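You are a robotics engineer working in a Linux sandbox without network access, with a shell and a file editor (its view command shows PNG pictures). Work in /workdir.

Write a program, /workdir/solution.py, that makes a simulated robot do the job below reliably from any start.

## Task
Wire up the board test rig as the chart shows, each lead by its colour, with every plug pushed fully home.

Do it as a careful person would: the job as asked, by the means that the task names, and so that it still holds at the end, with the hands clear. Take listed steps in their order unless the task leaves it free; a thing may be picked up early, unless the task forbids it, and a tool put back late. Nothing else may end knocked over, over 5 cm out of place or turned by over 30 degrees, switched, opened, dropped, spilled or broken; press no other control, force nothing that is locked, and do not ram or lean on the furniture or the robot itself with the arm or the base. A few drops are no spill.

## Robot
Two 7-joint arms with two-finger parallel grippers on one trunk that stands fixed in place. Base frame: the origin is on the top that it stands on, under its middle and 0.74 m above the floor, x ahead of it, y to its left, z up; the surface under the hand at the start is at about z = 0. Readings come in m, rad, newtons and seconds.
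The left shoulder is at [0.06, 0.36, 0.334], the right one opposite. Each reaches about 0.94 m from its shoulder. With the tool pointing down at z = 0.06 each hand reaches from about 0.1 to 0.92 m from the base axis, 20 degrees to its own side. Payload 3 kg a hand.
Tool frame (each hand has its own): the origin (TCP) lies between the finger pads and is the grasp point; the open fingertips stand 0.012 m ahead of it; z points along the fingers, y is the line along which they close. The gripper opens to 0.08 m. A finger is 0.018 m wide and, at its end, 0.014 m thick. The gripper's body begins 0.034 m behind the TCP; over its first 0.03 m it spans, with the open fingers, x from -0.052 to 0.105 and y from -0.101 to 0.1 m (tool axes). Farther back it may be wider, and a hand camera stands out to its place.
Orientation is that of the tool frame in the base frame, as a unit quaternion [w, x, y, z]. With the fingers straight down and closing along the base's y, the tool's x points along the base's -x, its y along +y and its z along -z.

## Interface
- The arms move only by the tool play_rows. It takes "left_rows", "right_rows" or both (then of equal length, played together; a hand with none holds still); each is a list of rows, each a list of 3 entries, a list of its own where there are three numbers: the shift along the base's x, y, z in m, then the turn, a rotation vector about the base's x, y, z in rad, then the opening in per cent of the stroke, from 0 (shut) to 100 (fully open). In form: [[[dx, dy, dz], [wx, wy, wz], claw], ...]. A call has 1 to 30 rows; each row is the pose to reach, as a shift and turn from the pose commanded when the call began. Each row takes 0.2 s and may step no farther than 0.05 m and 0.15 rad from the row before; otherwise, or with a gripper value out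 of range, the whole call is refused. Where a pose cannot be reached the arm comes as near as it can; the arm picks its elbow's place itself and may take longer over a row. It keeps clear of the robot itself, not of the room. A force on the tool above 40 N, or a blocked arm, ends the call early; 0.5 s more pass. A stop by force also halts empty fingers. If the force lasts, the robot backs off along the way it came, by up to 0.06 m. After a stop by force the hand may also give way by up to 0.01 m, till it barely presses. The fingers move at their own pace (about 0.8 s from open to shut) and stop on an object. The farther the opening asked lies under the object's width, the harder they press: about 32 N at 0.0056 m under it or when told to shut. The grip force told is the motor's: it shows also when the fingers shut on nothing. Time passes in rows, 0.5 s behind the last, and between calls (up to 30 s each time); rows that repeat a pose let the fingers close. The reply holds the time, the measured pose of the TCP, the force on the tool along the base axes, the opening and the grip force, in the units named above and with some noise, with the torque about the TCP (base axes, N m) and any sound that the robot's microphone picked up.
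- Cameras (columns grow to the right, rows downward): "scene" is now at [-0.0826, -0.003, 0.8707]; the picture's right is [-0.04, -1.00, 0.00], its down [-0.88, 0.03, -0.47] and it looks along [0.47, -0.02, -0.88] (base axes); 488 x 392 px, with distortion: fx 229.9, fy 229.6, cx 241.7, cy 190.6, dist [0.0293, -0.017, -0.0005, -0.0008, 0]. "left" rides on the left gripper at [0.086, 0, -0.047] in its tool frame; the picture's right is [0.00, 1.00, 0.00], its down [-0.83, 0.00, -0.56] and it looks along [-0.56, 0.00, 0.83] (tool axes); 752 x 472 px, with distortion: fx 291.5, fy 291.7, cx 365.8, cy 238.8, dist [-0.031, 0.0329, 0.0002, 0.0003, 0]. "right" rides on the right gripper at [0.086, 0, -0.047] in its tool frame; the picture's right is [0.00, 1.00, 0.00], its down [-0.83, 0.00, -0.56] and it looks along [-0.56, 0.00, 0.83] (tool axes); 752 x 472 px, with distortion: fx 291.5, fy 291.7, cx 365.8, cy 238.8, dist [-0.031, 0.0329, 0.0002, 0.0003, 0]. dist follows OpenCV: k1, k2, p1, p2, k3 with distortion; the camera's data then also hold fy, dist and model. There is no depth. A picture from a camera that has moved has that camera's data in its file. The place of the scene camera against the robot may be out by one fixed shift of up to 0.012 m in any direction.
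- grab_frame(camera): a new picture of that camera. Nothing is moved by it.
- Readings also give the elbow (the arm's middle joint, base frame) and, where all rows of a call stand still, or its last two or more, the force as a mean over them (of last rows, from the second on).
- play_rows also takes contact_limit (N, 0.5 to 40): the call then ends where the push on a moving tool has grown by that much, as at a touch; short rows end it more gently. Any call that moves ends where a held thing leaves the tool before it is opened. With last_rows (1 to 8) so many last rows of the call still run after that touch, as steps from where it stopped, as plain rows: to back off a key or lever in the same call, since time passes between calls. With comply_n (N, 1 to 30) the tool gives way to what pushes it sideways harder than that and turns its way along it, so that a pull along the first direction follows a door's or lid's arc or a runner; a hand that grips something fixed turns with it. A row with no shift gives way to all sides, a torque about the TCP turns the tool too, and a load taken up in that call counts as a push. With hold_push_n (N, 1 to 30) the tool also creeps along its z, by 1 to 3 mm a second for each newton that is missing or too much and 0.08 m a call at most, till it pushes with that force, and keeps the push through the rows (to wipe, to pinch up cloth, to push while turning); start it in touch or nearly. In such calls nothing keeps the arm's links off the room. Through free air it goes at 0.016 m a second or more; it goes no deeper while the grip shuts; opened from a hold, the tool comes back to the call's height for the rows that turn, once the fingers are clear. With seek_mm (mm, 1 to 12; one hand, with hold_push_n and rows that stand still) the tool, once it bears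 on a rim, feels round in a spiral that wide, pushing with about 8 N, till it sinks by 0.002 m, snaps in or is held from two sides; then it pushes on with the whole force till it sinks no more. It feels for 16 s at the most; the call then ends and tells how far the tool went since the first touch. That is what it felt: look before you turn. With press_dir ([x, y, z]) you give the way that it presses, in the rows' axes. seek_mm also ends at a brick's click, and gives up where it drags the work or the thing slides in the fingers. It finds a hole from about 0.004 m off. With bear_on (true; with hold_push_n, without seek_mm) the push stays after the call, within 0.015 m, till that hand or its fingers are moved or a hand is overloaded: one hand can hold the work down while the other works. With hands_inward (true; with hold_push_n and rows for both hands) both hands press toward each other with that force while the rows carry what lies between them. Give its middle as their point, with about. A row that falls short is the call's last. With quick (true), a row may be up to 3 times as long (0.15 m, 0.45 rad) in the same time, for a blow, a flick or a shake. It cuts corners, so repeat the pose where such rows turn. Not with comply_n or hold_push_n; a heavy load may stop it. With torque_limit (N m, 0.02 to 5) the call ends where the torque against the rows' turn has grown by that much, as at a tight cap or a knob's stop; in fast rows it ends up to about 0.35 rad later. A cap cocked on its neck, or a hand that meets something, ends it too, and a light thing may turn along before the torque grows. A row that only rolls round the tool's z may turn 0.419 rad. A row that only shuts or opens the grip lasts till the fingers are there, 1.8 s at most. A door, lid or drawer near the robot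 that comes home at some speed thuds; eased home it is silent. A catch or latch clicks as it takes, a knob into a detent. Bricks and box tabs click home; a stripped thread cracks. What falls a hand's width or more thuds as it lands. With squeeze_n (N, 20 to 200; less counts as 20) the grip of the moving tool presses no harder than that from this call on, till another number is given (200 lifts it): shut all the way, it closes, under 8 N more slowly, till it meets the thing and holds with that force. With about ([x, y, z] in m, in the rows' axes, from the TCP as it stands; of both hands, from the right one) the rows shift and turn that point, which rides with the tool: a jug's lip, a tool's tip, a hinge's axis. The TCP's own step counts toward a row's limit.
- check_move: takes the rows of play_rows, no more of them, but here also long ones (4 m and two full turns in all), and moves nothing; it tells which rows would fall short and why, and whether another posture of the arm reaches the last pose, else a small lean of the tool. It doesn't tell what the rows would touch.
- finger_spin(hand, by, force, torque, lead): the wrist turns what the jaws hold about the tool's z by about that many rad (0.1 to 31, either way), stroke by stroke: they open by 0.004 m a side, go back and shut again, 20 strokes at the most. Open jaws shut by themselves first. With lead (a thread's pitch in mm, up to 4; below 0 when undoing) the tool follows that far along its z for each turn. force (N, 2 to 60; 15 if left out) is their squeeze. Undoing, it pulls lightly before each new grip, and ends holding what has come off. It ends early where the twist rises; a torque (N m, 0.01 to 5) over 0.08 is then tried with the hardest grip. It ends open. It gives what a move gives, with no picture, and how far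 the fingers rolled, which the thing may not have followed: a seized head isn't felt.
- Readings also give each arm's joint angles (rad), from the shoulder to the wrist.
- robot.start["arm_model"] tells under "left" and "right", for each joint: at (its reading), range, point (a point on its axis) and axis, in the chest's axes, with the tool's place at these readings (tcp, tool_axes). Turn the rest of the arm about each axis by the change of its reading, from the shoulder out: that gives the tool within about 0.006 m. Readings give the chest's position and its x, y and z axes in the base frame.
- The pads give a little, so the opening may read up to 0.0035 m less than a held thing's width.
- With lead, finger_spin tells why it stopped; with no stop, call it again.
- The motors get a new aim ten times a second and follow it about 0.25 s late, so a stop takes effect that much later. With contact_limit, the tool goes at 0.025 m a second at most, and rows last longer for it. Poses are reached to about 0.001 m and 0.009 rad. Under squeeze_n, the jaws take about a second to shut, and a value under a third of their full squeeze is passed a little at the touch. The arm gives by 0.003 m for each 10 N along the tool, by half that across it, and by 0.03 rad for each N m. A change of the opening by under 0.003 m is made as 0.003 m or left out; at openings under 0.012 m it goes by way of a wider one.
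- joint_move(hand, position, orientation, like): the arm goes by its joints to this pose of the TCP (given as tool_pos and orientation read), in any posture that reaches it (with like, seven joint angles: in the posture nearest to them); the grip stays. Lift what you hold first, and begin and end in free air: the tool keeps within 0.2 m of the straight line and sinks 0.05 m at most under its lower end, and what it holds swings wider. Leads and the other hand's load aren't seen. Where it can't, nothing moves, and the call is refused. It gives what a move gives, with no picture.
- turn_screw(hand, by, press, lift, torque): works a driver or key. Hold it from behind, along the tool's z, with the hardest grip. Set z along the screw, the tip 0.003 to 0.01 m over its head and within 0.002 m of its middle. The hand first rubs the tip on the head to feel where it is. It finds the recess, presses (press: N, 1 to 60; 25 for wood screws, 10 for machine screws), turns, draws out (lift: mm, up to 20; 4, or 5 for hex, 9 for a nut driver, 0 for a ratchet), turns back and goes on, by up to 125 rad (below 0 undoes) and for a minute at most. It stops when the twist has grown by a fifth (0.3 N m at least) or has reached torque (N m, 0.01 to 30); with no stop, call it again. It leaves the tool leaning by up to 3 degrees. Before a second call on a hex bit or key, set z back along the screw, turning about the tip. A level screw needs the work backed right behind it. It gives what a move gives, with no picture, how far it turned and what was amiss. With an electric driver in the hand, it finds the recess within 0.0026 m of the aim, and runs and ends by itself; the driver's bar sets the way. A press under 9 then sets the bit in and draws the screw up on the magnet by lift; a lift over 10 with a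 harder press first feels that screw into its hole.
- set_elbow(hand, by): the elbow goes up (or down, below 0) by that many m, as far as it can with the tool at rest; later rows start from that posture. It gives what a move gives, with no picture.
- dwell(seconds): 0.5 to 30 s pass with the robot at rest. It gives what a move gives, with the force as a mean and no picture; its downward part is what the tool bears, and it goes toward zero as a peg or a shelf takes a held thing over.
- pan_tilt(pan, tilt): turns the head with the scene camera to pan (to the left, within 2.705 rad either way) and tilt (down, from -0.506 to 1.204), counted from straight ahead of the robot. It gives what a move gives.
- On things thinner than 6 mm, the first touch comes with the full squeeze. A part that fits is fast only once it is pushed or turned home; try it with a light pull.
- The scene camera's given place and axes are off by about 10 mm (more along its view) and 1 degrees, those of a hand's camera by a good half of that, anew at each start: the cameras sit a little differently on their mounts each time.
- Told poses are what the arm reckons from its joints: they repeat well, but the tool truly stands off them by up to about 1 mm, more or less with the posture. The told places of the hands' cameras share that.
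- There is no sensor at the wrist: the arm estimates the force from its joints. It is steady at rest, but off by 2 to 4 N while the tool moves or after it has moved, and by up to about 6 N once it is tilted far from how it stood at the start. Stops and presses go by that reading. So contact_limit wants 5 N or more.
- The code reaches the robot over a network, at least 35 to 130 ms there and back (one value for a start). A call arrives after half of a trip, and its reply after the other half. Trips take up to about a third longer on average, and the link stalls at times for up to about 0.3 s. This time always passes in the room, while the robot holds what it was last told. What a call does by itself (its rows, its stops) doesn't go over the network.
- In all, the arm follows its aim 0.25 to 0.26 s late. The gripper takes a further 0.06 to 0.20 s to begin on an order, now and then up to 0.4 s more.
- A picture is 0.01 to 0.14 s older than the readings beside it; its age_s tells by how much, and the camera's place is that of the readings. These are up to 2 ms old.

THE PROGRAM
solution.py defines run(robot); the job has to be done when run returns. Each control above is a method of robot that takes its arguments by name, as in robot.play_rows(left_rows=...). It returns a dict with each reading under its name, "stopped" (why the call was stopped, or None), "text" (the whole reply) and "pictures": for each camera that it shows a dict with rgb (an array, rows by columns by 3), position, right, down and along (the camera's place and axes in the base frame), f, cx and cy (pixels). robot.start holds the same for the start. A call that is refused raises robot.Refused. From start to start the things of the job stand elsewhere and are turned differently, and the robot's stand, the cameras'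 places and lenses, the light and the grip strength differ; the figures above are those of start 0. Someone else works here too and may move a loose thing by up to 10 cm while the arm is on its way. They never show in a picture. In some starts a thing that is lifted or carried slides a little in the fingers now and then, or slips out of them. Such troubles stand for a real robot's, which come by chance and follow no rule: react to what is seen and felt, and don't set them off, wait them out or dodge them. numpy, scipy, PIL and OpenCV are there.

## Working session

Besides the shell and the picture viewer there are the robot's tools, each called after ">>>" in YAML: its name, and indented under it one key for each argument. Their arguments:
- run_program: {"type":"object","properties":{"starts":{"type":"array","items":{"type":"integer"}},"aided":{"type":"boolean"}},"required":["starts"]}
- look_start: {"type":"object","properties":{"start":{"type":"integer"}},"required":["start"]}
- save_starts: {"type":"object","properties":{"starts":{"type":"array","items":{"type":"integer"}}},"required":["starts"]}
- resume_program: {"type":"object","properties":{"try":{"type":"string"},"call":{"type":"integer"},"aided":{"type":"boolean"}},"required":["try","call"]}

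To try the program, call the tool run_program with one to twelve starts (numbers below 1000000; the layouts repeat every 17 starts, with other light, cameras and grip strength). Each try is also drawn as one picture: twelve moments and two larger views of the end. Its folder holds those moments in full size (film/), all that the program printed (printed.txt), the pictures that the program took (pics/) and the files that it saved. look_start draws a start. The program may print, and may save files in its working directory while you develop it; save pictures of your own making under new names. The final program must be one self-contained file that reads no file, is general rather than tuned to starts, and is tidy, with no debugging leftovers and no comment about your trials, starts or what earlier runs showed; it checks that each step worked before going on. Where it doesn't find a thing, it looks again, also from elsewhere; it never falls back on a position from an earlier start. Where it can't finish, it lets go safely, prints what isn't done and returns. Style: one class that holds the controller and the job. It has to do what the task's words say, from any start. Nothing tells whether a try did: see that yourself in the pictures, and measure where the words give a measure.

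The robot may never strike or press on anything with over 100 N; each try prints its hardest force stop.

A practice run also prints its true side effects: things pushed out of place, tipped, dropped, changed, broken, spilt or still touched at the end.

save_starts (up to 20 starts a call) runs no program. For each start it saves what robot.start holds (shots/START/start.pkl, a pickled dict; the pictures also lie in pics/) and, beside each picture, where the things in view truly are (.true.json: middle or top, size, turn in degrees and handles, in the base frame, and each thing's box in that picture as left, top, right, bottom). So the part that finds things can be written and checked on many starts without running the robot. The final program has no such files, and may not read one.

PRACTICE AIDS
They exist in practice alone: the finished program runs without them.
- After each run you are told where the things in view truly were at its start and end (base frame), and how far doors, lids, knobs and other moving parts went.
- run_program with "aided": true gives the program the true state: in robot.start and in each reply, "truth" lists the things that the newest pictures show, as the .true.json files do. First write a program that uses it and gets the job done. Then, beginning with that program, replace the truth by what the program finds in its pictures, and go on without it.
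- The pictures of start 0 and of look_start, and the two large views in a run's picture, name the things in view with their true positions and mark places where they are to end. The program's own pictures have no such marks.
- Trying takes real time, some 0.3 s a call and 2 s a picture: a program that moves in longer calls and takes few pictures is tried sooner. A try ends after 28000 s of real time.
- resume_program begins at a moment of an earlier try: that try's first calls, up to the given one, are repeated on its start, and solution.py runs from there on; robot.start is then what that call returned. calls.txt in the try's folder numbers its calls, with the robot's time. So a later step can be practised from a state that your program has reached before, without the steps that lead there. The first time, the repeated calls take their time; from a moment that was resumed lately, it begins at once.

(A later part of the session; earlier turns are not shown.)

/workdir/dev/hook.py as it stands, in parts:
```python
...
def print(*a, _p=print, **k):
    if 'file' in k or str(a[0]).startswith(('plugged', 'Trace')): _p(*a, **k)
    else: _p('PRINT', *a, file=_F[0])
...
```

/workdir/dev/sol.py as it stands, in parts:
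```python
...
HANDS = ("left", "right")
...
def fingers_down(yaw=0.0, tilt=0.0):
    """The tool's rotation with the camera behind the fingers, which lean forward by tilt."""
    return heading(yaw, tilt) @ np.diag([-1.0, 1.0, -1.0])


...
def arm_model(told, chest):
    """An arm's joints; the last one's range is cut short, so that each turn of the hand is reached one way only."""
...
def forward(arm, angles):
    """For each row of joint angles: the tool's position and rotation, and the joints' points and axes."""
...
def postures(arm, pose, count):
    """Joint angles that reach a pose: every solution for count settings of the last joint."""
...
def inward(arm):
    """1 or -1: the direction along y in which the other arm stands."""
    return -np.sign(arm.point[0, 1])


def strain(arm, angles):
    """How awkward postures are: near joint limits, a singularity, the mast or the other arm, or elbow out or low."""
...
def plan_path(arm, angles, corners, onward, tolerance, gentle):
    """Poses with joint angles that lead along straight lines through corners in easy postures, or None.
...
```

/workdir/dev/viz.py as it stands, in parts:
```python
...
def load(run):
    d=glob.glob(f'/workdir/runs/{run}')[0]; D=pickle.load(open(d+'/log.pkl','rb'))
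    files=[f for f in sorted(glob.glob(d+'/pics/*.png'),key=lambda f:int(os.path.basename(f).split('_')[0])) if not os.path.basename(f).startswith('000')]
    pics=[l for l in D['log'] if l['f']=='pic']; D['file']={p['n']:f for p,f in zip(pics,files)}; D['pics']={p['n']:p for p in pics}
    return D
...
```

```bash
cd /workdir; cat > dev/t152.py <<'E'
import sys,pickle,glob
sys.path.insert(0,'/workdir/dev')
from sol import *
import numpy as np
np.set_printoptions(precision=2,suppress=True,linewidth=200)
st=pickle.load(open(sorted(glob.glob('/workdir/shots/*/start.pkl'))[0],'rb'))
arms={h:arm_model(st['arm_model'][h],np.array(st['chest position'])) for h in HANDS}
cases=[]
for run in sorted(glob.glob('/workdir/runs/0[3-5]*')):
    try: L=pickle.load(open(run+'/log.pkl','rb'))
    except Exception as e: continue
    calls=[c for c in L['log'] if c['f']=='call']
    for a,b in zip(calls,calls[1:]):
        if b['name']!='joint_move': continue
        h=b['hand']; q0=np.array(a['state'][h+'_joint angles']); q1=np.array(b['state'][h+'_joint angles'])
        p1=np.array(b['state'][h+'_tool_pos'])
        out=min(abs(p1[2]-0.3),abs(p1[2]-0.4))<0.002 and min(abs(p1[0]-0.42),abs(p1[0]-0.5))<0.002
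        if out or abs(q0[4])>2.7 and a['state'][h+'_finger_gap']>0.012:
            cases.append((run[-12:],b['n'],h,q0,np.array(a['state'][h+'_tool_pos']),L['rigs'][h][0][0]))
            print(run[-12:],b['n'],h,q0,cases[-1][4],'->',q1,p1,(b['state']['stopped'] or '')[:20])
pickle.dump(cases,open('/tmp/cramp.pkl','wb'))
E
python3 dev/t152.py | cut -c1-220 | tail -60; grep -h REFUSED runs/055_*/notes.txt | cut -c1-260
```

```text
/030_start69 611 right [ 1.52  0.38 -0.67  1.95  2.84 -0.57 -2.  ] [ 0.45 -0.02  0.23] -> [ 1.89  1.18 -1.94  1.8   1.09  1.8  -0.04] [ 0.5  -0.01  0.4 ] 
/030_start72 618 right [ 1.02  0.18 -0.21  2.21  2.85 -0.57 -2.1 ] [ 0.39 -0.1   0.19] -> [ 2.22  0.53 -1.87  1.98  0.52  1.36  0.19] [ 0.5  -0.07  0.4 ] 
/030_start74 731 right [ 1.68  0.39 -0.83  1.97  2.87 -0.57 -2.  ] [ 0.44 -0.02  0.24] -> [ 1.89  1.19 -1.94  1.8   1.1   1.81 -0.04] [ 0.5  -0.01  0.4 ] 
/030_start84 286 right [ 0.67 -0.45 -0.65  2.63  2.58 -0.54 -2.68] [ 0.38 -0.41  0.25] -> [ 2.06  0.74 -2.16  2.23  0.61  1.42 -0.35] [ 0.5  -0.29  0.4 ] 
035_start101 286 right [ 0.73 -0.48 -0.68  2.64  2.53 -0.55 -2.63] [ 0.38 -0.41  0.25] -> [ 2.07  0.74 -2.17  2.23  0.6   1.41 -0.35] [ 0.5  -0.29  0.4 ] 
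/035_start86 574 right [ 1.49  0.39 -0.64  1.96  2.83 -0.57 -1.98] [ 0.44 -0.02  0.22] -> [ 1.89  1.18 -1.94  1.8   1.09  1.8  -0.04] [ 0.5  -0.01  0.4 ] 
/035_start91 752 right [ 1.65  0.39 -0.8   1.97  2.84 -0.57 -1.98] [ 0.44 -0.02  0.24] -> [ 1.89  1.18 -1.93  1.8   1.09  1.8  -0.04] [ 0.5  -0.01  0.4 ] 
/035_start94 95 left [ 0.7  -0.53 -0.73  2.66  2.5  -0.56 -2.67] [0.37 0.44 0.25] -> [ 1.78  1.05 -2.1   2.2   0.85  1.64 -0.59] [0.5 0.3 0.4] 
/035_start96 550 right [ 1.52  0.38 -0.67  1.96  2.85 -0.57 -1.99] [ 0.44 -0.02  0.22] -> [ 1.89  1.18 -1.94  1.8   1.09  1.81 -0.04] [ 0.5  -0.01  0.4 ] 
/035_start99 14 left [ 2.35  0.97 -2.17  2.46  0.76  1.43 -0.23] [0.42 0.2  0.35] -> [ 2.14  0.75 -1.99  2.08  0.67  1.46 -0.06] [0.5  0.14 0.4 ] 
/035_start99 550 left [ 0.21  0.68  1.48  1.54 -0.87  1.55  1.69] [ 0.28 -0.24  0.42] -> [ 0.09  0.81  1.31  1.26 -0.78  1.6   1.25] [ 0.5  -0.17  0.4 ] 
/035_start99 567 right [ 1.32 -0.43 -0.76  2.66  2.86 -0.57 -3.45] [ 0.3  -0.22  0.23] -> [ 1.41 -0.03 -1.    2.47  1.79  0.37 -2.22] [ 0.55 -0.16  0.23] stopped (right hand)
039_start106 568 right [ 0.99  0.2  -0.2   2.2   2.85 -0.57 -2.11] [ 0.39 -0.1   0.19] -> [-1.39  0.53  2.24  2.2  -0.42  1.31  1.03] [ 0.42 -0.07  0.4 ] 
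039_start108 722 right [ 1.64  0.39 -0.8   1.96  2.85 -0.57 -1.99] [ 0.44 -0.02  0.24] -> [-0.65  1.15  2.01  2.01 -1.    1.75  1.51] [ 0.42 -0.01  0.4 ] 
039_start111 98 left [ 0.67 -0.53 -0.73  2.66  2.51 -0.56 -2.72] [0.37 0.44 0.25] -> [ 2.09  1.1  -2.11  2.61  0.89  1.42 -0.6 ] [0.42 0.31 0.3 ] 
039_start111 594 left [-0.35 -0.29  0.88  2.65  2.85 -0.57 -1.67] [0.33 0.3  0.22] -> [ 2.56  0.73 -2.23  2.57  0.62  1.15 -0.1 ] [0.42 0.21 0.3 ] 
039_start111 618 left [ 2.88  0.31 -2.3   2.72  2.84 -0.47 -1.76] [0.32 0.3  0.2 ] -> [ 2.56  0.73 -2.22  2.57  0.62  1.15 -0.1 ] [0.42 0.21 0.3 ] 
039_start111 631 left [ 2.86  0.32 -2.25  2.76  2.86 -0.41 -1.79] [0.32 0.29 0.19] -> [ 2.54  0.74 -2.2   2.56  0.63  1.16 -0.1 ] [0.42 0.2  0.3 ] 
039_start111 645 left [ 2.71  0.29 -2.63  2.57  2.88 -0.55 -2.18] [0.38 0.4  0.25] -> [-2.32  0.62  2.55  2.66 -0.38  1.05  0.52] [0.42 0.28 0.3 ] 
039_start111 663 left [ 2.88  0.29 -2.38  2.66  2.85 -0.5  -1.89] [0.35 0.3  0.21] -> [-0.04 -0.48  0.42  2.61  0.23  1.    0.21] [0.42 0.21 0.3 ] 
039_start111 680 left [-0.14 -0.34  0.65  2.68  2.86 -0.57 -1.81] [0.33 0.3  0.23] -> [ 2.56  0.72 -2.24  2.58  0.61  1.14 -0.11] [0.42 0.21 0.3 ] 
039_start111 768 left [ 0.32 -0.31  0.33  2.62  2.73 -0.47 -2.15] [0.36 0.23 0.25] -> [ 2.47  0.81 -2.08  2.5   0.74  1.22 -0.08] [0.42 0.16 0.3 ] 
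039_start111 974 left [ 0.3  -0.3   0.32  2.62  2.72 -0.46 -2.16] [0.37 0.24 0.25] -> [ 2.48  0.8  -2.1   2.51  0.73  1.22 -0.09] [0.42 0.17 0.3 ] 
039_start111 1418 left [ 0.29 -0.3   0.33  2.62  2.73 -0.45 -2.17] [0.37 0.24 0.25] -> [ 2.48  0.8  -2.09  2.51  0.73  1.22 -0.08] [0.42 0.17 0.3 ] 
039_start112 247 left [ 2.88  0.19 -2.41  2.45  2.81 -0.36 -2.38] [0.44 0.24 0.25] -> [-1.92  0.5   2.44  2.54 -0.36  1.03  0.78] [0.42 0.17 0.3 ] 
039_start112 499 right [ 2.84  0.26 -2.34  2.54  2.71 -0.5  -1.89] [ 0.4  -0.28  0.25] -> [-0.1  -0.49  0.5   2.59  0.27  1.    0.2 ] [ 0.42 -0.2   0.3 ] 
039_start113 548 right [ 1.5   0.39 -0.64  1.95  2.85 -0.58 -2.  ] [ 0.44 -0.02  0.22] -> [-0.65  1.15  2.01  2.01 -1.    1.75  1.51] [ 0.42 -0.01  0.4 ] 
039_start116 591 left [ 2.88  0.28 -2.24  2.56  2.85 -0.36 -2.23] [0.39 0.21 0.23] -> [ 0.36 -0.36  0.17  2.54  0.07  0.96  0.47] [0.42 0.15 0.3 ] 
039_start116 594 left [ 0.89 -0.43 -0.36  2.49 -0.2   1.02  0.65] [0.43 0.16 0.33] -> [ 0.22 -0.18  0.27  2.09  0.05  1.23  0.47] [0.5  0.11 0.4 ] 
039_start116 657 right [ 1.99  0.1  -1.2   2.29  2.87 -0.57 -2.13] [ 0.39 -0.12  0.23] -> [-1.38  0.49  2.1   2.4  -0.48  1.06  1.02] [ 0.42 -0.08  0.3 ] 
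039_start118 262 right [ 0.72 -0.47 -0.67  2.64  2.53 -0.55 -2.62] [ 0.38 -0.41  0.25] -> [ 2.36  0.84 -2.24  2.63  0.68  1.21 -0.36] [ 0.42 -0.29  0.3 ] 
040_start121 180 left [ 1.74 -0.29 -1.05  2.52 -0.74  0.67  1.25] [0.44 0.06 0.25] -> [ 2.35  0.26 -1.83  1.95  0.26  1.27  0.43] [0.5  0.04 0.4 ] 
040_start124 528 right [ 2.63  0.29 -2.    2.5   2.75 -0.57 -1.7 ] [ 0.39 -0.25  0.25] -> [ 2.63  0.29 -2.    2.5   2.75 -0.57 -1.7 ] [ 0.39 -0.25  0.25] 
040_start124 530 right [ 2.61  0.35 -2.02  2.48  2.85 -0.57 -1.83] [ 0.39 -0.25  0.26] -> [ 0.46 -0.39  0.02  2.57  0.    0.97  0.48] [ 0.42 -0.17  0.3 ] 
040_start125 76 left [ 1.09  0.61 -1.92  2.95  1.37  2.2  -2.42] [0.33 0.37 0.25] -> [ 1.74  1.22 -2.1   2.16  0.97  1.77 -0.58] [0.5  0.26 0.4 ] 
040_start128 534 left [ 0.32 -0.47 -0.53  2.6   2.86 -0.57 -3.15] [0.36 0.45 0.27] -> [ 2.39  0.79 -2.32  2.65  0.6   1.16 -0.36] [0.42 0.31 0.3 ] 
040_start133 14 left [ 2.35  0.97 -2.17  2.45  0.76  1.43 -0.23] [0.42 0.2  0.35] -> [ 2.14  0.74 -1.99  2.08  0.67  1.45 -0.06] [0.5  0.14 0.4 ] 
040_start135 287 right [ 0.71 -0.47 -0.66  2.65  2.52 -0.55 -2.62] [ 0.38 -0.41  0.25] -> [ 2.36  0.85 -2.24  2.63  0.68  1.21 -0.36] [ 0.42 -0.29  0.3 ] 
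041_start147 522 right [ 1.03  0.51 -0.19  1.88  2.85 -0.57 -2.03] [ 0.44 -0.02  0.14] -> [ 0.49  0.58  0.36  1.96  1.31  0.13 -1.01] [0.54 0.1  0.12] stopped (right hand)
041_start150 885 right [ 0.61  0.24  0.14  2.22  2.85 -0.57 -2.17] [ 0.39 -0.12  0.17] -> [-0.84  1.05  1.94  1.96 -0.94  1.68  1.24] [ 0.5  -0.08  0.4 ] 
041_start154 537 right [ 1.02  0.5  -0.17  1.88  2.83 -0.57 -2.02] [ 0.44 -0.02  0.14] -> [-0.65  1.16  2.01  2.01 -1.    1.75  1.51] [ 0.42 -0.01  0.4 ] 
041_start159 712 right [ 1.03  0.5  -0.19  1.88  2.85 -0.57 -2.03] [ 0.44 -0.02  0.14] -> [ 0.63  0.61  0.22  1.86  2.04 -0.12 -1.41] [0.55 0.05 0.11] stopped (right hand)
   #331 REFUSED joint_move it found no way there; nothing moved [270.   17.4 170. ] [ 2.8  0.9 -1.7  2.6  1.1  1.1 -0.6]
   #333 REFUSED joint_move it found no way there; nothing moved [270.   17.4 244.4] [ 2.8  1.2 -1.9  2.6  1.1  1.4 -0.9]
   #336 REFUSED joint_move it found no way there; nothing moved [270.   17.4 318.9] [ 2.7  1.3 -2.   2.4  1.   1.6 -1.2]
   #339 REFUSED joint_move it found no way there; nothing moved [270.   17.4 393.3] [ 2.7  1.2 -2.2  2.3  0.9  1.7 -1.4]
   #342 REFUSED joint_move it found no way there; nothing moved [270.   17.4 467.8] [ 2.7  1.1 -2.3  2.1  0.8  1.8 -1.7]
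   #152 REFUSED joint_move it found no way there; nothing moved [270.  141.9 386.7] [ 2.6  0.8 -1.8  1.9  0.8  1.5 -1. ]
   #154 REFUSED joint_move it found no way there; nothing moved [270.  141.9 458.9] [ 2.6  0.8 -1.9  1.8  0.7  1.6 -1.3]
   #483 REFUSED joint_move it found no way there; nothing moved [ 347.1 -234.8   95.2] [ 2.3  0.6 -1.4  2.9  1.6  0.4 -0.5]
   #485 REFUSED joint_move it found no way there; nothing moved [ 350.7 -267.3   95.3] [ 2.3  0.6 -1.4  2.9  1.7  0.4 -0.8]
   #192 REFUSED joint_move it found no way there; nothing moved [ 270.  -146.   386.7] [ 2.6  0.7 -1.8  1.9  0.7  1.4 -1. ]
   #194 REFUSED joint_move it found no way there; nothing moved [ 270.  -146.   458.9] [ 2.6  0.7 -1.8  1.8  0.7  1.6 -1.3]
   #285 REFUSED joint_move it found no way there; nothing moved [300.  -50.1 170. ] [ 2.8  0.7 -1.7  2.7  0.9  0.9 -0.6]
   #287 REFUSED joint_move it found no way there; nothing moved [300.  -50.1 242.2] [ 2.8  1.1 -1.9  2.6  1.   1.3 -0.9]
   #290 REFUSED joint_move it found no way there; nothing moved [300.  -50.1 314.4] [ 2.7  1.2 -2.1  2.5  0.9  1.5 -1.2]
   #293 REFUSED joint_move it found no way there; nothing moved [300.  -50.1 386.7] [ 2.7  1.1 -2.2  2.4  0.8  1.7 -1.5]
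   #296 REFUSED joint_move it found no way there; nothing moved [300.  -50.1 458.9] [ 2.6  1.1 -2.3  2.2  0.8  1.8 -1.8]
   #299 REFUSED joint_move it found no way there; nothing moved [300.  -50.1 495. ] [ 2.6  1.1 -2.3  2.1  0.7  1.9 -1.9]
   #335 REFUSED joint_move it found no way there; nothing moved [ 270.  -126.9  393.3] [ 2.6  0.9 -1.9  2.   0.8  1.6 -1.1]
   #602 REFUSED joint_move it found no way there; nothing moved [ 351.8 -265.1   95.4] [-0.5  0.3  1.2  2.9  1.5 -0.5 -0.7]
   #605 REFUSED joint_move it found no way there; nothing moved [ 386.9 -199.8   96.8] [ 0.1  0.3  0.7  2.6  1.9 -0.4 -1.2]
   #608 REFUSED joint_move it found no way there; nothing moved [ 404.4 -167.1   97.5] [ 0.3  0.3  0.5  2.4  2.2 -0.4 -1.5]Traceback (most recent call last):
  File "/workdir/dev/t152.py", line 19, in <module>
    cases.append((run[-12:],b['n'],h,q0,np.array(a['state'][h+'_tool_pos']),L['rigs'][h][0][0]))
                                                                            ~~~~~~~~~^^^
KeyError: 'left'
```

```bash
cd /workdir; sed -i "s/L\['rigs'\]\[h\]\[0\]\[0\]/L['rigs'].get(h,([0.47],))[0][0] if L['rigs'].get(h) else 0.47/" dev/t152.py; python3 dev/t152.py | cut -c1-220 | tail -32
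cat > dev/t153.py <<'E'
import sys,pickle,glob,time
sys.path.insert(0,'/workdir/dev')
from sol import *
import numpy as np
np.set_printoptions(precision=2,suppress=True,linewidth=200)
st=pickle.load(open(sorted(glob.glob('/workdir/shots/*/start.pkl'))[0],'rb'))
arms={h:arm_model(st['arm_model'][h],np.array(st['chest position'])) for h in HANDS}
def ways(arm, angles, position):
    options = []
    for x, z, tilt in itertools.product((0.35, 0.42), (0.25, 0.33, 0.4), (0, 0.5, 1.0)):
        pose = np.array([x, 0.7 * position[1], z]), fingers_down(0, tilt)
        for like in postures(arm, pose, 20):
            way = angles + np.linspace(0.1, 1, 10)[:, None] * (like - angles)
            costs, (xs, _, zs) = strain(arm, way), forward(arm, way)[0].T
            astray = 5000 * max(min(position[2],0.2) -0.02 - zs.min(), 0) + 5000 * max(xs.max() - max(0.47,position[0]), 0)
            options.append((costs.mean() + costs[-1] + astray, pose, like, tilt, xs.max(), zs.min(),costs))
    return sorted(options, key=lambda option: option[0])
for run,n,h,q0,p,rx in pickle.load(open('/tmp/cramp.pkl','rb'))[-32:]:
    o=ways(arms[h],q0,p)[0]
    print(run,n,h[0],q0,p,'| cost %.0f'%o[0],o[1][0],o[3],o[2],'xmax %.2f zmin %.2f'%o[4:6],o[6].max().round())
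E
python3 dev/t153.py | cut -c1-250
```

```text
s/043_start6 39 left [ 2.23  0.99 -2.09  2.7   0.96  1.09 -0.54] [0.44 0.3  0.28] -> [ 2.35  0.95 -2.08  2.54  0.83  1.32 -0.25] [0.42 0.2  0.3 ] 
s/043_start6 49 left [ 2.19  0.99 -2.06  2.68  0.98  1.1  -0.56] [0.45 0.3  0.28] -> [ 2.35  0.96 -2.08  2.53  0.83  1.32 -0.25] [0.42 0.2  0.3 ] 
s/043_start6 58 left [ 2.34  0.95 -2.09  2.69  0.93  1.05 -0.42] [0.44 0.26 0.28] -> [ 2.36  0.95 -2.08  2.54  0.82  1.31 -0.24] [0.42 0.2  0.3 ] 
s/043_start6 68 left [ 2.3   0.95 -2.06  2.67  0.95  1.06 -0.44] [0.45 0.26 0.28] -> [ 2.35  0.97 -2.07  2.54  0.84  1.32 -0.26] [0.42 0.2  0.3 ] 
s/043_start6 77 left [ 2.44  0.91 -1.96  2.75  1.14  0.71 -0.41] [0.46 0.23 0.26] -> [ 2.35  0.95 -2.08  2.54  0.83  1.32 -0.25] [0.42 0.2  0.3 ] 
s/043_start6 87 left [ 2.35  0.95 -1.9   2.71  1.19  0.76 -0.45] [0.47 0.23 0.26] -> [ 2.36  0.95 -2.08  2.54  0.83  1.31 -0.25] [0.42 0.2  0.3 ] 
s/043_start6 96 left [ 2.44  0.93 -1.93  2.72  1.13  0.74 -0.35] [0.46 0.21 0.26] -> [ 2.35  0.95 -2.08  2.54  0.83  1.32 -0.24] [0.42 0.2  0.3 ] 
s/043_start6 105 left [ 2.39  0.7  -1.82  2.7   1.19  0.39 -0.42] [0.49 0.21 0.25] -> [ 2.35  0.95 -2.08  2.54  0.83  1.31 -0.24] [0.42 0.2  0.3 ] 
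s/043_start6 111 left [ 2.37  0.79 -1.76  2.51  0.94  0.78 -0.06] [0.47 0.11 0.25] -> [ 2.36  0.95 -2.08  2.54  0.83  1.31 -0.25] [0.42 0.2  0.3 ] 
s/043_start6 118 left [ 2.27  0.78 -1.71  2.45  0.95  0.79 -0.09] [0.49 0.11 0.25] -> [ 2.35  0.95 -2.08  2.54  0.83  1.31 -0.25] [0.42 0.2  0.3 ] 
s/043_start6 127 left [ 2.47  0.88 -1.94  2.54  0.9   0.99 -0.07] [0.44 0.13 0.28] -> [ 2.35  0.95 -2.08  2.54  0.83  1.32 -0.25] [0.42 0.2  0.3 ] 
s/043_start6 138 left [ 2.45  0.85 -1.93  2.52  0.89  0.97 -0.07] [0.45 0.13 0.28] -> [ 2.36  0.95 -2.08  2.54  0.83  1.31 -0.25] [0.42 0.2  0.3 ] 
s/043_start6 145 left [ 1.04  0.2  -0.37  2.11  2.86 -0.57 -2.24] [0.45 0.12 0.22] -> [-0.77  1.35  2.13  2.13 -1.06  1.9   1.51] [0.42 0.08 0.4 ] 
s/043_start6 149 left [ 2.45  0.85 -2.13  2.47  0.72  1.3  -0.11] [0.42 0.17 0.32] -> [ 2.35  0.95 -2.08  2.53  0.83  1.32 -0.26] [0.42 0.2  0.3 ] 
s/043_start6 157 left [ 0.83  0.29 -0.2   2.    2.86 -0.57 -2.29] [0.49 0.12 0.21] -> [ 0.57  0.31  0.1   2.04  1.66 -0.11 -1.63] [0.63 0.05 0.25] stopped (left hand):
044_start181 577 right [ 1.5   0.38 -0.65  1.96  2.84 -0.57 -2.  ] [ 0.44 -0.02  0.22] -> [-0.65  1.15  2.01  2.01 -1.    1.75  1.51] [ 0.42 -0.01  0.4 ] 
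044_start184 724 right [ 1.97  0.1  -1.19  2.29  2.86 -0.57 -2.12] [ 0.39 -0.12  0.23] -> [-1.38  0.49  2.1   2.4  -0.48  1.05  1.03] [ 0.42 -0.08  0.3 ] 
044_start188 579 right [ 1.52  0.41 -0.67  1.95  2.85 -0.58 -1.99] [ 0.44 -0.02  0.22] -> [-0.65  1.16  2.01  2.01 -1.    1.75  1.51] [ 0.42 -0.01  0.4 ] 
044_start191 4 left [ 0.64 -0.48 -0.33  1.98 -0.18  1.54  0.34] [0.48 0.28 0.55] -> [ 2.24  0.64 -2.11  2.16  0.55  1.38 -0.09] [0.5 0.2 0.4] 
044_start191 709 right [ 1.03  0.19 -0.23  2.2   2.84 -0.57 -2.08] [ 0.39 -0.1   0.19] -> [-1.4   0.53  2.24  2.2  -0.42  1.31  1.02] [ 0.42 -0.07  0.4 ] 
044_start210 657 right [ 1.7   0.38 -0.84  1.98  2.84 -0.58 -1.96] [ 0.44 -0.02  0.25] -> [-0.65  1.15  2.01  2.01 -1.    1.75  1.51] [ 0.42 -0.01  0.4 ] 
050_start261 1930 right [ 0.69  0.02 -0.23  2.25  2.8  -0.54 -2.41] [ 0.47 -0.23  0.25] -> [ 0.41  0.11 -0.03  2.21  1.91  0.13 -1.96] [ 0.64 -0.19  0.28] stopped (right hand)
050_start266 576 right [ 1.5   0.4  -0.66  1.94  2.86 -0.58 -2.01] [ 0.45 -0.02  0.23] -> [-0.65  1.16  2.01  2.01 -1.    1.75  1.51] [ 0.42 -0.01  0.4 ] 
050_start269 437 right [ 2.86  0.09 -2.49  2.57  2.87 -0.33 -2.51] [ 0.39 -0.28  0.18] -> [ 0.54 -0.43 -0.12  2.6  -0.06  0.97  0.46] [ 0.42 -0.2   0.3 ] 
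050_start276 781 left [ 1.88  1.1  -1.67  2.91  1.33  1.03 -0.62] [0.37 0.42 0.14] -> [ 1.78  1.08 -2.1   2.19  0.88  1.66 -0.58] [0.5  0.29 0.4 ] 
050_start277 479 left [ 2.88  0.19 -2.38  2.46  2.73 -0.36 -2.27] [0.45 0.24 0.25] -> [-0.24 -0.5   0.7   2.55  0.38  1.02  0.19] [0.42 0.17 0.3 ] 
055_start282 302 left [ 2.88  0.19 -2.4   2.45  2.8  -0.37 -2.36] [0.44 0.24 0.25] -> [-1.92  0.5   2.45  2.55 -0.37  1.02  0.78] [0.42 0.17 0.3 ] 
055_start283 563 right [ 1.53  0.39 -0.67  1.97  2.83 -0.58 -1.96] [ 0.44 -0.02  0.22] -> [-0.65  1.16  2.01  2.01 -1.    1.75  1.51] [ 0.42 -0.01  0.4 ] 
055_start286 513 right [ 0.99  0.19 -0.25  2.17  2.85 -0.57 -2.17] [ 0.42 -0.11  0.2 ] -> [ 0.41  0.3   0.28  2.13  1.92  0.1  -1.36] [ 0.57 -0.02  0.2 ] stopped (right hand)
055_start286 556 right [ 2.87  0.1  -2.53  2.52  2.88 -0.34 -2.55] [ 0.42 -0.28  0.2 ] -> [ 0.53 -0.43 -0.11  2.6  -0.06  0.98  0.47] [ 0.42 -0.2   0.3 ] 
055_start290 262 left [ 1.34  0.24 -0.58  2.05  2.72 -0.57 -2.02] [0.47 0.08 0.25] -> [ 0.46  0.35  0.21  2.01  1.61  0.23 -1.24] [ 0.61 -0.03  0.23] stopped (left hand):
055_start290 660 right [ 1.51  0.4  -0.65  1.95  2.85 -0.58 -1.99] [ 0.44 -0.02  0.22] -> [-0.65  1.16  2.01  2.02 -1.    1.75  1.51] [ 0.42 -0.01  0.4 ] 
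s/043_start6 39 l [ 2.23  0.99 -2.09  2.7   0.96  1.09 -0.54] [0.44 0.3  0.28] | cost 1 [0.42 0.21 0.25] 0 [ 2.29  0.98 -1.95  2.61  0.95  1.24 -0.33] xmax 0.44 zmin 0.25 1.0
s/043_start6 49 l [ 2.19  0.99 -2.06  2.68  0.98  1.1  -0.56] [0.45 0.3  0.28] | cost 1 [0.42 0.21 0.25] 0 [ 2.29  0.98 -1.95  2.61  0.95  1.24 -0.33] xmax 0.45 zmin 0.25 1.0
s/043_start6 58 l [ 2.34  0.95 -2.09  2.69  0.93  1.05 -0.42] [0.44 0.26 0.28] | cost 1 [0.42 0.18 0.4 ] 0 [ 2.52  0.81 -2.31  2.35  0.57  1.43 -0.06] xmax 0.44 zmin 0.29 1.0
s/043_start6 68 l [ 2.3   0.95 -2.06  2.67  0.95  1.06 -0.44] [0.45 0.26 0.28] | cost 1 [0.42 0.18 0.4 ] 0 [ 2.52  0.81 -2.31  2.35  0.57  1.43 -0.06] xmax 0.45 zmin 0.29 1.0
s/043_start6 77 l [ 2.44  0.91 -1.96  2.75  1.14  0.71 -0.41] [0.46 0.23 0.26] | cost 1 [0.42 0.16 0.4 ] 0 [ 2.46  0.85 -2.24  2.32  0.64  1.47 -0.06] xmax 0.46 zmin 0.27 1.0
s/043_start6 87 l [ 2.35  0.95 -1.9   2.71  1.19  0.76 -0.45] [0.47 0.23 0.26] | cost 1 [0.42 0.16 0.4 ] 0 [ 2.46  0.85 -2.24  2.32  0.64  1.47 -0.06] xmax 0.47 zmin 0.27 1.0
s/043_start6 96 l [ 2.44  0.93 -1.93  2.72  1.13  0.74 -0.35] [0.46 0.21 0.26] | cost 1 [0.42 0.15 0.4 ] 0 [ 2.42  0.89 -2.2   2.29  0.68  1.5  -0.06] xmax 0.46 zmin 0.27 1.0
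s/043_start6 105 l [ 2.39  0.7  -1.82  2.7   1.19  0.39 -0.42] [0.49 0.21 0.25] | cost 1 [0.42 0.15 0.25] 0 [ 2.44  0.74 -1.94  2.54  0.79  1.08 -0.06] xmax 0.49 zmin 0.24 1.0
s/043_start6 111 l [ 2.37  0.79 -1.76  2.51  0.94  0.78 -0.06] [0.47 0.11 0.25] | cost 1 [0.42 0.08 0.25] 0 [ 2.5   0.52 -1.87  2.44  0.62  0.97  0.21] xmax 0.46 zmin 0.25 1.0
s/043_start6 118 l [ 2.27  0.78 -1.71  2.45  0.95  0.79 -0.09] [0.49 0.11 0.25] | cost 1 [0.42 0.08 0.25] 0 [ 2.5   0.52 -1.86  2.44  0.62  0.97  0.21] xmax 0.48 zmin 0.25 1.0
s/043_start6 127 l [ 2.47  0.88 -1.94  2.54  0.9   0.99 -0.07] [0.44 0.13 0.28] | cost 2 [0.42 0.09 0.25] 0 [ 2.33  0.93 -1.8   2.42  0.97  1.24 -0.06] xmax 0.44 zmin 0.25 1.0
s/043_start6 138 l [ 2.45  0.85 -1.93  2.52  0.89  0.97 -0.07] [0.45 0.13 0.28] | cost 2 [0.42 0.09 0.25] 0 [ 2.33  0.93 -1.8   2.42  0.97  1.24 -0.06] xmax 0.44 zmin 0.25 1.0
s/043_start6 145 l [ 1.04  0.2  -0.37  2.11  2.86 -0.57 -2.24] [0.45 0.12 0.22] | cost 7 [0.42 0.08 0.33] 1.0 [ 2.62  0.63 -1.66  2.39  2.42 -0.37 -1.4 ] xmax 0.45 zmin 0.19 13.0
s/043_start6 149 l [ 2.45  0.85 -2.13  2.47  0.72  1.3  -0.11] [0.42 0.17 0.32] | cost 1 [0.42 0.12 0.4 ] 0 [ 2.36  0.95 -2.14  2.24  0.76  1.55 -0.06] xmax 0.42 zmin 0.33 1.0
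s/043_start6 157 l [ 0.83  0.29 -0.2   2.    2.86 -0.57 -2.29] [0.49 0.12 0.21] | cost 8 [0.42 0.08 0.33] 1.0 [ 2.66  0.53 -1.63  2.44  2.16 -0.43 -1.13] xmax 0.48 zmin 0.19 12.0
044_start181 577 r [ 1.5   0.38 -0.65  1.96  2.84 -0.57 -2.  ] [ 0.44 -0.02  0.22] | cost 5 [ 0.42 -0.01  0.25] 1.0 [ 2.31  0.78 -1.22  2.24  2.39 -0.35 -1.13] xmax 0.44 zmin 0.20 10.0
044_start184 724 r [ 1.97  0.1  -1.19  2.29  2.86 -0.57 -2.12] [ 0.39 -0.12  0.23] | cost 5 [ 0.42 -0.08  0.25] 1.0 [ 2.47  0.85 -1.4   2.47  2.41 -0.18 -1.13] xmax 0.42 zmin 0.21 11.0
044_start188 579 r [ 1.52  0.41 -0.67  1.95  2.85 -0.58 -1.99] [ 0.44 -0.02  0.22] | cost 5 [ 0.42 -0.01  0.25] 1.0 [ 2.31  0.78 -1.22  2.24  2.39 -0.35 -1.13] xmax 0.44 zmin 0.20 12.0
044_start191 4 l [ 0.64 -0.48 -0.33  1.98 -0.18  1.54  0.34] [0.48 0.28 0.55] | cost 47 [0.42 0.2  0.25] 0 [-0.13 -0.4   0.57  2.66  0.29  0.85  0.21] xmax 0.47 zmin 0.25 36.0
044_start191 709 r [ 1.03  0.19 -0.23  2.2   2.84 -0.57 -2.08] [ 0.39 -0.1   0.19] | cost 9 [ 0.42 -0.07  0.33] 1.0 [ 2.61  0.52 -1.57  2.4   2.16 -0.46 -1.13] xmax 0.43 zmin 0.18 12.0
044_start210 657 r [ 1.7   0.38 -0.84  1.98  2.84 -0.58 -1.96] [ 0.44 -0.02  0.25] | cost 5 [ 0.42 -0.01  0.25] 1.0 [ 2.3   0.78 -1.22  2.24  2.39 -0.35 -1.13] xmax 0.44 zmin 0.22 12.0
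050_start261 1930 r [ 0.69  0.02 -0.23  2.25  2.8  -0.54 -2.41] [ 0.47 -0.23  0.25] | cost 15 [ 0.42 -0.16  0.25] 1.0 [ 2.57  0.49 -1.55  2.97  0.91 -0.51  0.21] xmax 0.46 zmin 0.19 9.0
050_start266 576 r [ 1.5   0.4  -0.66  1.94  2.86 -0.58 -2.01] [ 0.45 -0.02  0.23] | cost 5 [ 0.42 -0.01  0.25] 1.0 [ 2.31  0.78 -1.22  2.24  2.39 -0.35 -1.13] xmax 0.44 zmin 0.20 12.0
050_start269 437 r [ 2.86  0.09 -2.49  2.57  2.87 -0.33 -2.51] [ 0.39 -0.28  0.18] | cost 12 [ 0.42 -0.2   0.25] 1.0 [ 2.59  0.93 -1.65  2.75  2.57  0.08 -1.4 ] xmax 0.42 zmin 0.20 18.0
050_start276 781 l [ 1.88  1.1  -1.67  2.91  1.33  1.03 -0.62] [0.37 0.42 0.14] | cost 1 [0.42 0.29 0.4 ] 0 [ 1.99  1.19 -2.27  2.4   0.8   1.7  -0.6 ] xmax 0.44 zmin 0.16 1.0
050_start277 479 l [ 2.88  0.19 -2.38  2.46  2.73 -0.36 -2.27] [0.45 0.24 0.25] | cost 9 [0.42 0.17 0.25] 1.0 [ 2.56  0.9  -1.6   2.66  2.6   0.   -1.4 ] xmax 0.44 zmin 0.25 13.0
055_start282 302 l [ 2.88  0.19 -2.4   2.45  2.8  -0.37 -2.36] [0.44 0.24 0.25] | cost 10 [0.42 0.17 0.25] 1.0 [ 2.56  0.9  -1.6   2.67  2.6   0.   -1.4 ] xmax 0.44 zmin 0.25 15.0
055_start283 563 r [ 1.53  0.39 -0.67  1.97  2.83 -0.58 -1.96] [ 0.44 -0.02  0.22] | cost 5 [ 0.42 -0.01  0.25] 1.0 [ 2.31  0.78 -1.22  2.25  2.39 -0.35 -1.13] xmax 0.44 zmin 0.20 11.0
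055_start286 513 r [ 0.99  0.19 -0.25  2.17  2.85 -0.57 -2.17] [ 0.42 -0.11  0.2 ] | cost 8 [ 0.42 -0.08  0.33] 1.0 [ 2.64  0.52 -1.6   2.42  2.16 -0.44 -1.13] xmax 0.43 zmin 0.18 12.0
055_start286 556 r [ 2.87  0.1  -2.53  2.52  2.88 -0.34 -2.55] [ 0.42 -0.28  0.2 ] | cost 12 [ 0.42 -0.2   0.25] 1.0 [ 2.59  0.93 -1.65  2.75  2.57  0.08 -1.4 ] xmax 0.43 zmin 0.22 20.0
055_start290 262 l [ 1.34  0.24 -0.58  2.05  2.72 -0.57 -2.02] [0.47 0.08 0.25] | cost 4 [0.42 0.06 0.25] 1.0 [ 2.42  0.79 -1.3   2.44  2.16 -0.25 -0.86] xmax 0.46 zmin 0.19 7.0
055_start290 660 r [ 1.51  0.4  -0.65  1.95  2.85 -0.58 -1.99] [ 0.44 -0.02  0.22] | cost 5 [ 0.42 -0.01  0.25] 1.0 [ 2.31  0.78 -1.22  2.24  2.39 -0.35 -1.13] xmax 0.44 zmin 0.20 12.0
```

```bash
cd /workdir; cat > dev/t154.py <<'E'
exec(open('/workdir/dev/t153.py').read().split("for run,n,h")[0])
def ev(arm,q,path):
    if not path: return 'NONE'
    xs,zs,js,ss=[],[],[],[]
    for pose,like in path:
        way=q+np.linspace(0,1,11)[:,None]*(like-q); t=forward(arm,way)[0]; xs.append(t[:,0].max()); zs.append(t[:,2].min()); js.append(np.abs(like-q).max()); ss.append(strain(arm,way).max()); q=like
    return 'n%d xmax %.2f zmin %.2f jump %.1f strain %.0f'%(len(path),max(xs),min(zs),max(js),max(ss))
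for run,n,h,q0,p,rx in pickle.load(open('/tmp/cramp.pkl','rb')):
    if abs(q0[4])<2.45 or q0[6]<-3: continue
    arm=arms[h]
    o=ways(arm,q0,p)[0]
    t,r,_,_=forward(arm,q0[None]); out=[]
    for goal in ((np.array([0.44,p[1],0.15]),fingers_down(0,-0.35)),(np.array([0.345,-0.19*inward(arm),0.24]),fingers_down(0,-0.35))):
        out.append(ev(arm,q0,plan_path(arm,q0,[(t[0],r[0]),goal],(),0.015,False))+' / '+ev(arm,o[2],plan_path(arm,o[2],[o[1],goal],(),0.015,False)))
    print(run,n,h[0],p,'%.0f'%o[0],' || '.join(out))
E
python3 dev/t154.py | cut -c1-250 | tail -45
```

```text
/035_start91 752 r [ 0.44 -0.02  0.24] 5 n2 xmax 0.52 zmin 0.15 jump 2.1 strain 20 / n4 xmax 0.44 zmin 0.15 jump 1.3 strain 4 || n3 xmax 0.52 zmin 0.23 jump 2.0 strain 20 / n4 xmax 0.43 zmin 0.24 jump 1.1 strain 4
/035_start94 95 l [0.37 0.44 0.25] 46 n3 xmax 0.44 zmin 0.11 jump 1.6 strain 82 / n3 xmax 0.48 zmin 0.15 jump 1.5 strain 30 || n3 xmax 0.39 zmin 0.10 jump 1.8 strain 82 / n3 xmax 0.47 zmin 0.13 jump 1.8 strain 26
/035_start96 550 r [ 0.44 -0.02  0.22] 5 n2 xmax 0.52 zmin 0.15 jump 2.1 strain 22 / n4 xmax 0.44 zmin 0.15 jump 1.3 strain 4 || n3 xmax 0.52 zmin 0.21 jump 2.0 strain 22 / n4 xmax 0.43 zmin 0.24 jump 1.1 strain 4
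039_start106 568 r [ 0.39 -0.1   0.19] 9 n2 xmax 0.48 zmin 0.11 jump 2.0 strain 22 / n3 xmax 0.44 zmin 0.15 jump 1.2 strain 7 || n2 xmax 0.48 zmin 0.10 jump 2.0 strain 22 / n3 xmax 0.44 zmin 0.24 jump 1.2 strain 4
039_start108 722 r [ 0.44 -0.02  0.24] 5 n2 xmax 0.52 zmin 0.15 jump 2.1 strain 22 / n4 xmax 0.44 zmin 0.15 jump 1.3 strain 4 || n3 xmax 0.52 zmin 0.23 jump 2.0 strain 22 / n4 xmax 0.43 zmin 0.24 jump 1.1 strain 4
039_start111 98 l [0.37 0.44 0.25] 46 n3 xmax 0.44 zmin 0.11 jump 1.6 strain 81 / n3 xmax 0.48 zmin 0.15 jump 1.5 strain 31 || n3 xmax 0.39 zmin 0.10 jump 1.8 strain 81 / n3 xmax 0.47 zmin 0.13 jump 1.8 strain 26
039_start111 594 l [0.33 0.3  0.22] 22 n4 xmax 0.45 zmin 0.15 jump 2.0 strain 156 / n3 xmax 0.50 zmin 0.15 jump 1.6 strain 16 || n3 xmax 0.45 zmin 0.22 jump 2.0 strain 187 / n3 xmax 0.44 zmin 0.05 jump 2.2 strain 7
039_start111 618 l [0.32 0.3  0.2 ] 10 n4 xmax 0.45 zmin 0.12 jump 1.9 strain 31 / n2 xmax 0.44 zmin 0.15 jump 0.8 strain 3 || n4 xmax 0.44 zmin 0.14 jump 2.6 strain 134 / n2 xmax 0.42 zmin 0.24 jump 0.6 strain 3
039_start111 631 l [0.32 0.29 0.19] 10 n3 xmax 0.44 zmin 0.11 jump 1.4 strain 33 / n2 xmax 0.44 zmin 0.15 jump 0.8 strain 3 || n4 xmax 0.37 zmin 0.05 jump 2.1 strain 33 / n2 xmax 0.42 zmin 0.24 jump 0.6 strain 3
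039_start111 645 l [0.38 0.4  0.25] 17 n2 xmax 0.49 zmin 0.15 jump 2.0 strain 28 / n3 xmax 0.45 zmin 0.15 jump 0.8 strain 11 || n3 xmax 0.49 zmin 0.24 jump 2.2 strain 28 / n3 xmax 0.42 zmin 0.24 jump 0.6 strain 11
039_start111 663 l [0.35 0.3  0.21] 10 n2 xmax 0.45 zmin 0.15 jump 1.9 strain 32 / n2 xmax 0.44 zmin 0.15 jump 0.8 strain 3 || n3 xmax 0.45 zmin 0.21 jump 2.0 strain 32 / n2 xmax 0.42 zmin 0.24 jump 0.7 strain 3
039_start111 680 l [0.33 0.3  0.23] 22 n5 xmax 0.45 zmin 0.15 jump 1.9 strain 241 / n3 xmax 0.50 zmin 0.15 jump 1.6 strain 16 || n4 xmax 0.45 zmin 0.23 jump 1.9 strain 267 / n3 xmax 0.44 zmin 0.06 jump 2.1 strain 7
039_start111 768 l [0.36 0.23 0.25] 19 n3 xmax 0.44 zmin 0.11 jump 1.7 strain 19 / n2 xmax 0.49 zmin 0.15 jump 1.7 strain 11 || n3 xmax 0.44 zmin 0.24 jump 2.1 strain 99 / n3 xmax 0.48 zmin 0.24 jump 1.8 strain 11
039_start111 974 l [0.37 0.24 0.25] 19 n3 xmax 0.45 zmin 0.12 jump 1.7 strain 18 / n2 xmax 0.50 zmin 0.15 jump 1.9 strain 11 || n3 xmax 0.45 zmin 0.24 jump 2.1 strain 93 / n3 xmax 0.49 zmin 0.24 jump 2.0 strain 11
039_start111 1418 l [0.37 0.24 0.25] 20 n3 xmax 0.45 zmin 0.13 jump 1.7 strain 19 / n2 xmax 0.50 zmin 0.15 jump 1.9 strain 11 || n3 xmax 0.43 zmin 0.06 jump 2.0 strain 21 / n3 xmax 0.49 zmin 0.24 jump 2.0 strain 11
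039_start112 247 l [0.44 0.24 0.25] 10 n2 xmax 0.50 zmin 0.15 jump 1.9 strain 25 / n3 xmax 0.44 zmin 0.15 jump 0.9 strain 4 || n3 xmax 0.50 zmin 0.24 jump 2.0 strain 25 / n4 xmax 0.42 zmin 0.23 jump 0.6 strain 5
039_start112 499 r [ 0.4  -0.28  0.25] 10 n2 xmax 0.48 zmin 0.15 jump 1.8 strain 16 / n3 xmax 0.44 zmin 0.15 jump 1.1 strain 5 || n3 xmax 0.48 zmin 0.23 jump 1.9 strain 16 / n4 xmax 0.42 zmin 0.23 jump 1.0 strain 6
039_start113 548 r [ 0.44 -0.02  0.22] 5 n2 xmax 0.52 zmin 0.15 jump 2.1 strain 23 / n4 xmax 0.44 zmin 0.15 jump 1.3 strain 4 || n3 xmax 0.52 zmin 0.21 jump 2.0 strain 23 / n4 xmax 0.43 zmin 0.24 jump 1.1 strain 4
039_start116 591 l [0.39 0.21 0.23] 10 n2 xmax 0.46 zmin 0.15 jump 1.9 strain 31 / n3 xmax 0.44 zmin 0.15 jump 1.0 strain 3 || n3 xmax 0.46 zmin 0.23 jump 2.0 strain 31 / n4 xmax 0.42 zmin 0.23 jump 0.7 strain 5
039_start116 657 r [ 0.39 -0.12  0.23] 5 n2 xmax 0.49 zmin 0.15 jump 2.0 strain 26 / n4 xmax 0.44 zmin 0.15 jump 0.9 strain 3 || n2 xmax 0.49 zmin 0.22 jump 2.0 strain 26 / n4 xmax 0.42 zmin 0.23 jump 0.8 strain 4
039_start118 262 r [ 0.38 -0.41  0.25] 40 n2 xmax 0.44 zmin 0.11 jump 1.6 strain 65 / n3 xmax 0.48 zmin 0.15 jump 1.5 strain 27 || n3 xmax 0.41 zmin 0.10 jump 1.8 strain 65 / n3 xmax 0.47 zmin 0.13 jump 1.8 strain 21
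040_start124 528 r [ 0.39 -0.25  0.25] 8 n2 xmax 0.48 zmin 0.15 jump 1.9 strain 16 / n3 xmax 0.44 zmin 0.15 jump 0.9 strain 4 || n3 xmax 0.48 zmin 0.23 jump 1.9 strain 16 / n4 xmax 0.42 zmin 0.23 jump 0.7 strain 6
040_start124 530 r [ 0.39 -0.25  0.26] 9 n2 xmax 0.48 zmin 0.15 jump 2.0 strain 24 / n3 xmax 0.44 zmin 0.15 jump 0.9 strain 4 || n3 xmax 0.48 zmin 0.24 jump 2.0 strain 24 / n3 xmax 0.42 zmin 0.23 jump 1.1 strain 6
040_start135 287 r [ 0.38 -0.41  0.25] 39 n2 xmax 0.44 zmin 0.10 jump 1.6 strain 62 / n3 xmax 0.48 zmin 0.15 jump 1.5 strain 27 || n3 xmax 0.40 zmin 0.10 jump 1.8 strain 62 / n3 xmax 0.47 zmin 0.13 jump 1.8 strain 21
041_start147 522 r [ 0.44 -0.02  0.14] 5 n2 xmax 0.53 zmin 0.12 jump 2.1 strain 21 / n3 xmax 0.44 zmin 0.15 jump 1.2 strain 7 || n3 xmax 0.52 zmin 0.12 jump 2.0 strain 21 / n3 xmax 0.43 zmin 0.23 jump 1.1 strain 7
041_start150 885 r [ 0.39 -0.12  0.17] 18 n2 xmax 0.47 zmin 0.06 jump 2.0 strain 23 / n3 xmax 0.45 zmin 0.15 jump 1.7 strain 9 || n2 xmax 0.46 zmin 0.05 jump 2.0 strain 23 / n3 xmax 0.45 zmin 0.24 jump 1.7 strain 9
041_start154 537 r [ 0.44 -0.02  0.14] 5 n2 xmax 0.53 zmin 0.12 jump 2.1 strain 18 / n3 xmax 0.44 zmin 0.15 jump 1.2 strain 7 || n3 xmax 0.52 zmin 0.12 jump 2.0 strain 18 / n3 xmax 0.43 zmin 0.23 jump 1.1 strain 7
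041_start159 712 r [ 0.44 -0.02  0.14] 5 n2 xmax 0.53 zmin 0.12 jump 2.1 strain 20 / n3 xmax 0.44 zmin 0.15 jump 1.2 strain 7 || n3 xmax 0.52 zmin 0.12 jump 2.0 strain 20 / n3 xmax 0.43 zmin 0.23 jump 1.1 strain 7
s/043_start6 145 l [0.45 0.12 0.22] 7 n2 xmax 0.54 zmin 0.15 jump 2.1 strain 26 / n3 xmax 0.44 zmin 0.15 jump 1.4 strain 9 || n2 xmax 0.54 zmin 0.15 jump 2.0 strain 26 / n3 xmax 0.44 zmin 0.24 jump 1.4 strain 5
s/043_start6 157 l [0.49 0.12 0.21] 8 n2 xmax 0.57 zmin 0.14 jump 2.1 strain 24 / n3 xmax 0.44 zmin 0.15 jump 1.2 strain 6 || n2 xmax 0.57 zmin 0.13 jump 2.0 strain 24 / n3 xmax 0.43 zmin 0.24 jump 1.1 strain 4
044_start181 577 r [ 0.44 -0.02  0.22] 5 n2 xmax 0.52 zmin 0.15 jump 2.1 strain 19 / n4 xmax 0.44 zmin 0.15 jump 1.3 strain 4 || n3 xmax 0.52 zmin 0.21 jump 2.0 strain 19 / n4 xmax 0.43 zmin 0.24 jump 1.1 strain 4
044_start184 724 r [ 0.39 -0.12  0.23] 5 n2 xmax 0.49 zmin 0.15 jump 2.0 strain 25 / n4 xmax 0.44 zmin 0.15 jump 0.9 strain 3 || n2 xmax 0.49 zmin 0.22 jump 2.0 strain 25 / n4 xmax 0.42 zmin 0.23 jump 0.8 strain 4
044_start188 579 r [ 0.44 -0.02  0.22] 5 n2 xmax 0.53 zmin 0.15 jump 2.1 strain 24 / n4 xmax 0.44 zmin 0.15 jump 1.3 strain 4 || n3 xmax 0.52 zmin 0.21 jump 2.0 strain 24 / n4 xmax 0.43 zmin 0.24 jump 1.1 strain 4
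044_start191 709 r [ 0.39 -0.1   0.19] 9 n2 xmax 0.48 zmin 0.12 jump 2.0 strain 20 / n3 xmax 0.44 zmin 0.15 jump 1.2 strain 7 || n2 xmax 0.48 zmin 0.11 jump 2.0 strain 20 / n3 xmax 0.44 zmin 0.24 jump 1.2 strain 4
044_start210 657 r [ 0.44 -0.02  0.25] 5 n2 xmax 0.52 zmin 0.15 jump 2.1 strain 21 / n4 xmax 0.44 zmin 0.15 jump 1.3 strain 4 || n3 xmax 0.51 zmin 0.24 jump 2.0 strain 21 / n4 xmax 0.43 zmin 0.24 jump 1.1 strain 4
050_start261 1930 r [ 0.47 -0.23  0.25] 15 n2 xmax 0.53 zmin 0.13 jump 2.0 strain 11 / n3 xmax 0.44 zmin 0.15 jump 1.2 strain 9 || n2 xmax 0.53 zmin 0.12 jump 2.0 strain 11 / n4 xmax 0.42 zmin 0.23 jump 1.0 strain 9
050_start266 576 r [ 0.45 -0.02  0.23] 5 n2 xmax 0.53 zmin 0.15 jump 2.1 strain 24 / n4 xmax 0.44 zmin 0.15 jump 1.3 strain 4 || n3 xmax 0.52 zmin 0.21 jump 2.0 strain 24 / n4 xmax 0.43 zmin 0.24 jump 1.1 strain 4
050_start269 437 r [ 0.39 -0.28  0.18] 12 n3 xmax 0.50 zmin 0.15 jump 1.6 strain 31 / n3 xmax 0.44 zmin 0.15 jump 1.1 strain 5 || n3 xmax 0.47 zmin 0.18 jump 2.1 strain 31 / n4 xmax 0.42 zmin 0.23 jump 1.0 strain 6
050_start277 479 l [0.45 0.24 0.25] 9 n2 xmax 0.50 zmin 0.15 jump 1.8 strain 23 / n3 xmax 0.44 zmin 0.15 jump 0.9 strain 4 || n3 xmax 0.50 zmin 0.24 jump 1.9 strain 23 / n4 xmax 0.42 zmin 0.23 jump 0.6 strain 5
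055_start282 302 l [0.44 0.24 0.25] 10 n2 xmax 0.51 zmin 0.15 jump 1.9 strain 25 / n3 xmax 0.44 zmin 0.15 jump 0.9 strain 4 || n3 xmax 0.50 zmin 0.24 jump 2.0 strain 25 / n4 xmax 0.42 zmin 0.23 jump 0.7 strain 5
055_start283 563 r [ 0.44 -0.02  0.22] 5 n2 xmax 0.52 zmin 0.15 jump 2.1 strain 19 / n4 xmax 0.44 zmin 0.15 jump 1.3 strain 4 || n3 xmax 0.52 zmin 0.21 jump 2.0 strain 19 / n4 xmax 0.43 zmin 0.24 jump 1.1 strain 4
055_start286 513 r [ 0.42 -0.11  0.2 ] 8 n2 xmax 0.51 zmin 0.13 jump 2.0 strain 23 / n3 xmax 0.44 zmin 0.15 jump 1.2 strain 7 || n2 xmax 0.50 zmin 0.12 jump 2.0 strain 23 / n3 xmax 0.43 zmin 0.24 jump 1.1 strain 4
055_start286 556 r [ 0.42 -0.28  0.2 ] 12 n3 xmax 0.50 zmin 0.15 jump 1.6 strain 36 / n3 xmax 0.44 zmin 0.15 jump 1.0 strain 5 || n3 xmax 0.49 zmin 0.20 jump 2.1 strain 36 / n5 xmax 0.42 zmin 0.23 jump 0.5 strain 6
055_start290 262 l [0.47 0.08 0.25] 4 n2 xmax 0.55 zmin 0.15 jump 2.0 strain 13 / n3 xmax 0.44 zmin 0.15 jump 1.0 strain 5 || n2 xmax 0.54 zmin 0.21 jump 1.9 strain 13 / n3 xmax 0.43 zmin 0.23 jump 0.9 strain 5
055_start290 660 r [ 0.44 -0.02  0.22] 5 n2 xmax 0.52 zmin 0.15 jump 2.1 strain 23 / n4 xmax 0.44 zmin 0.15 jump 1.3 strain 4 || n3 xmax 0.52 zmin 0.20 jump 2.0 strain 23 / n4 xmax 0.43 zmin 0.24 jump 1.1 strain 4
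```

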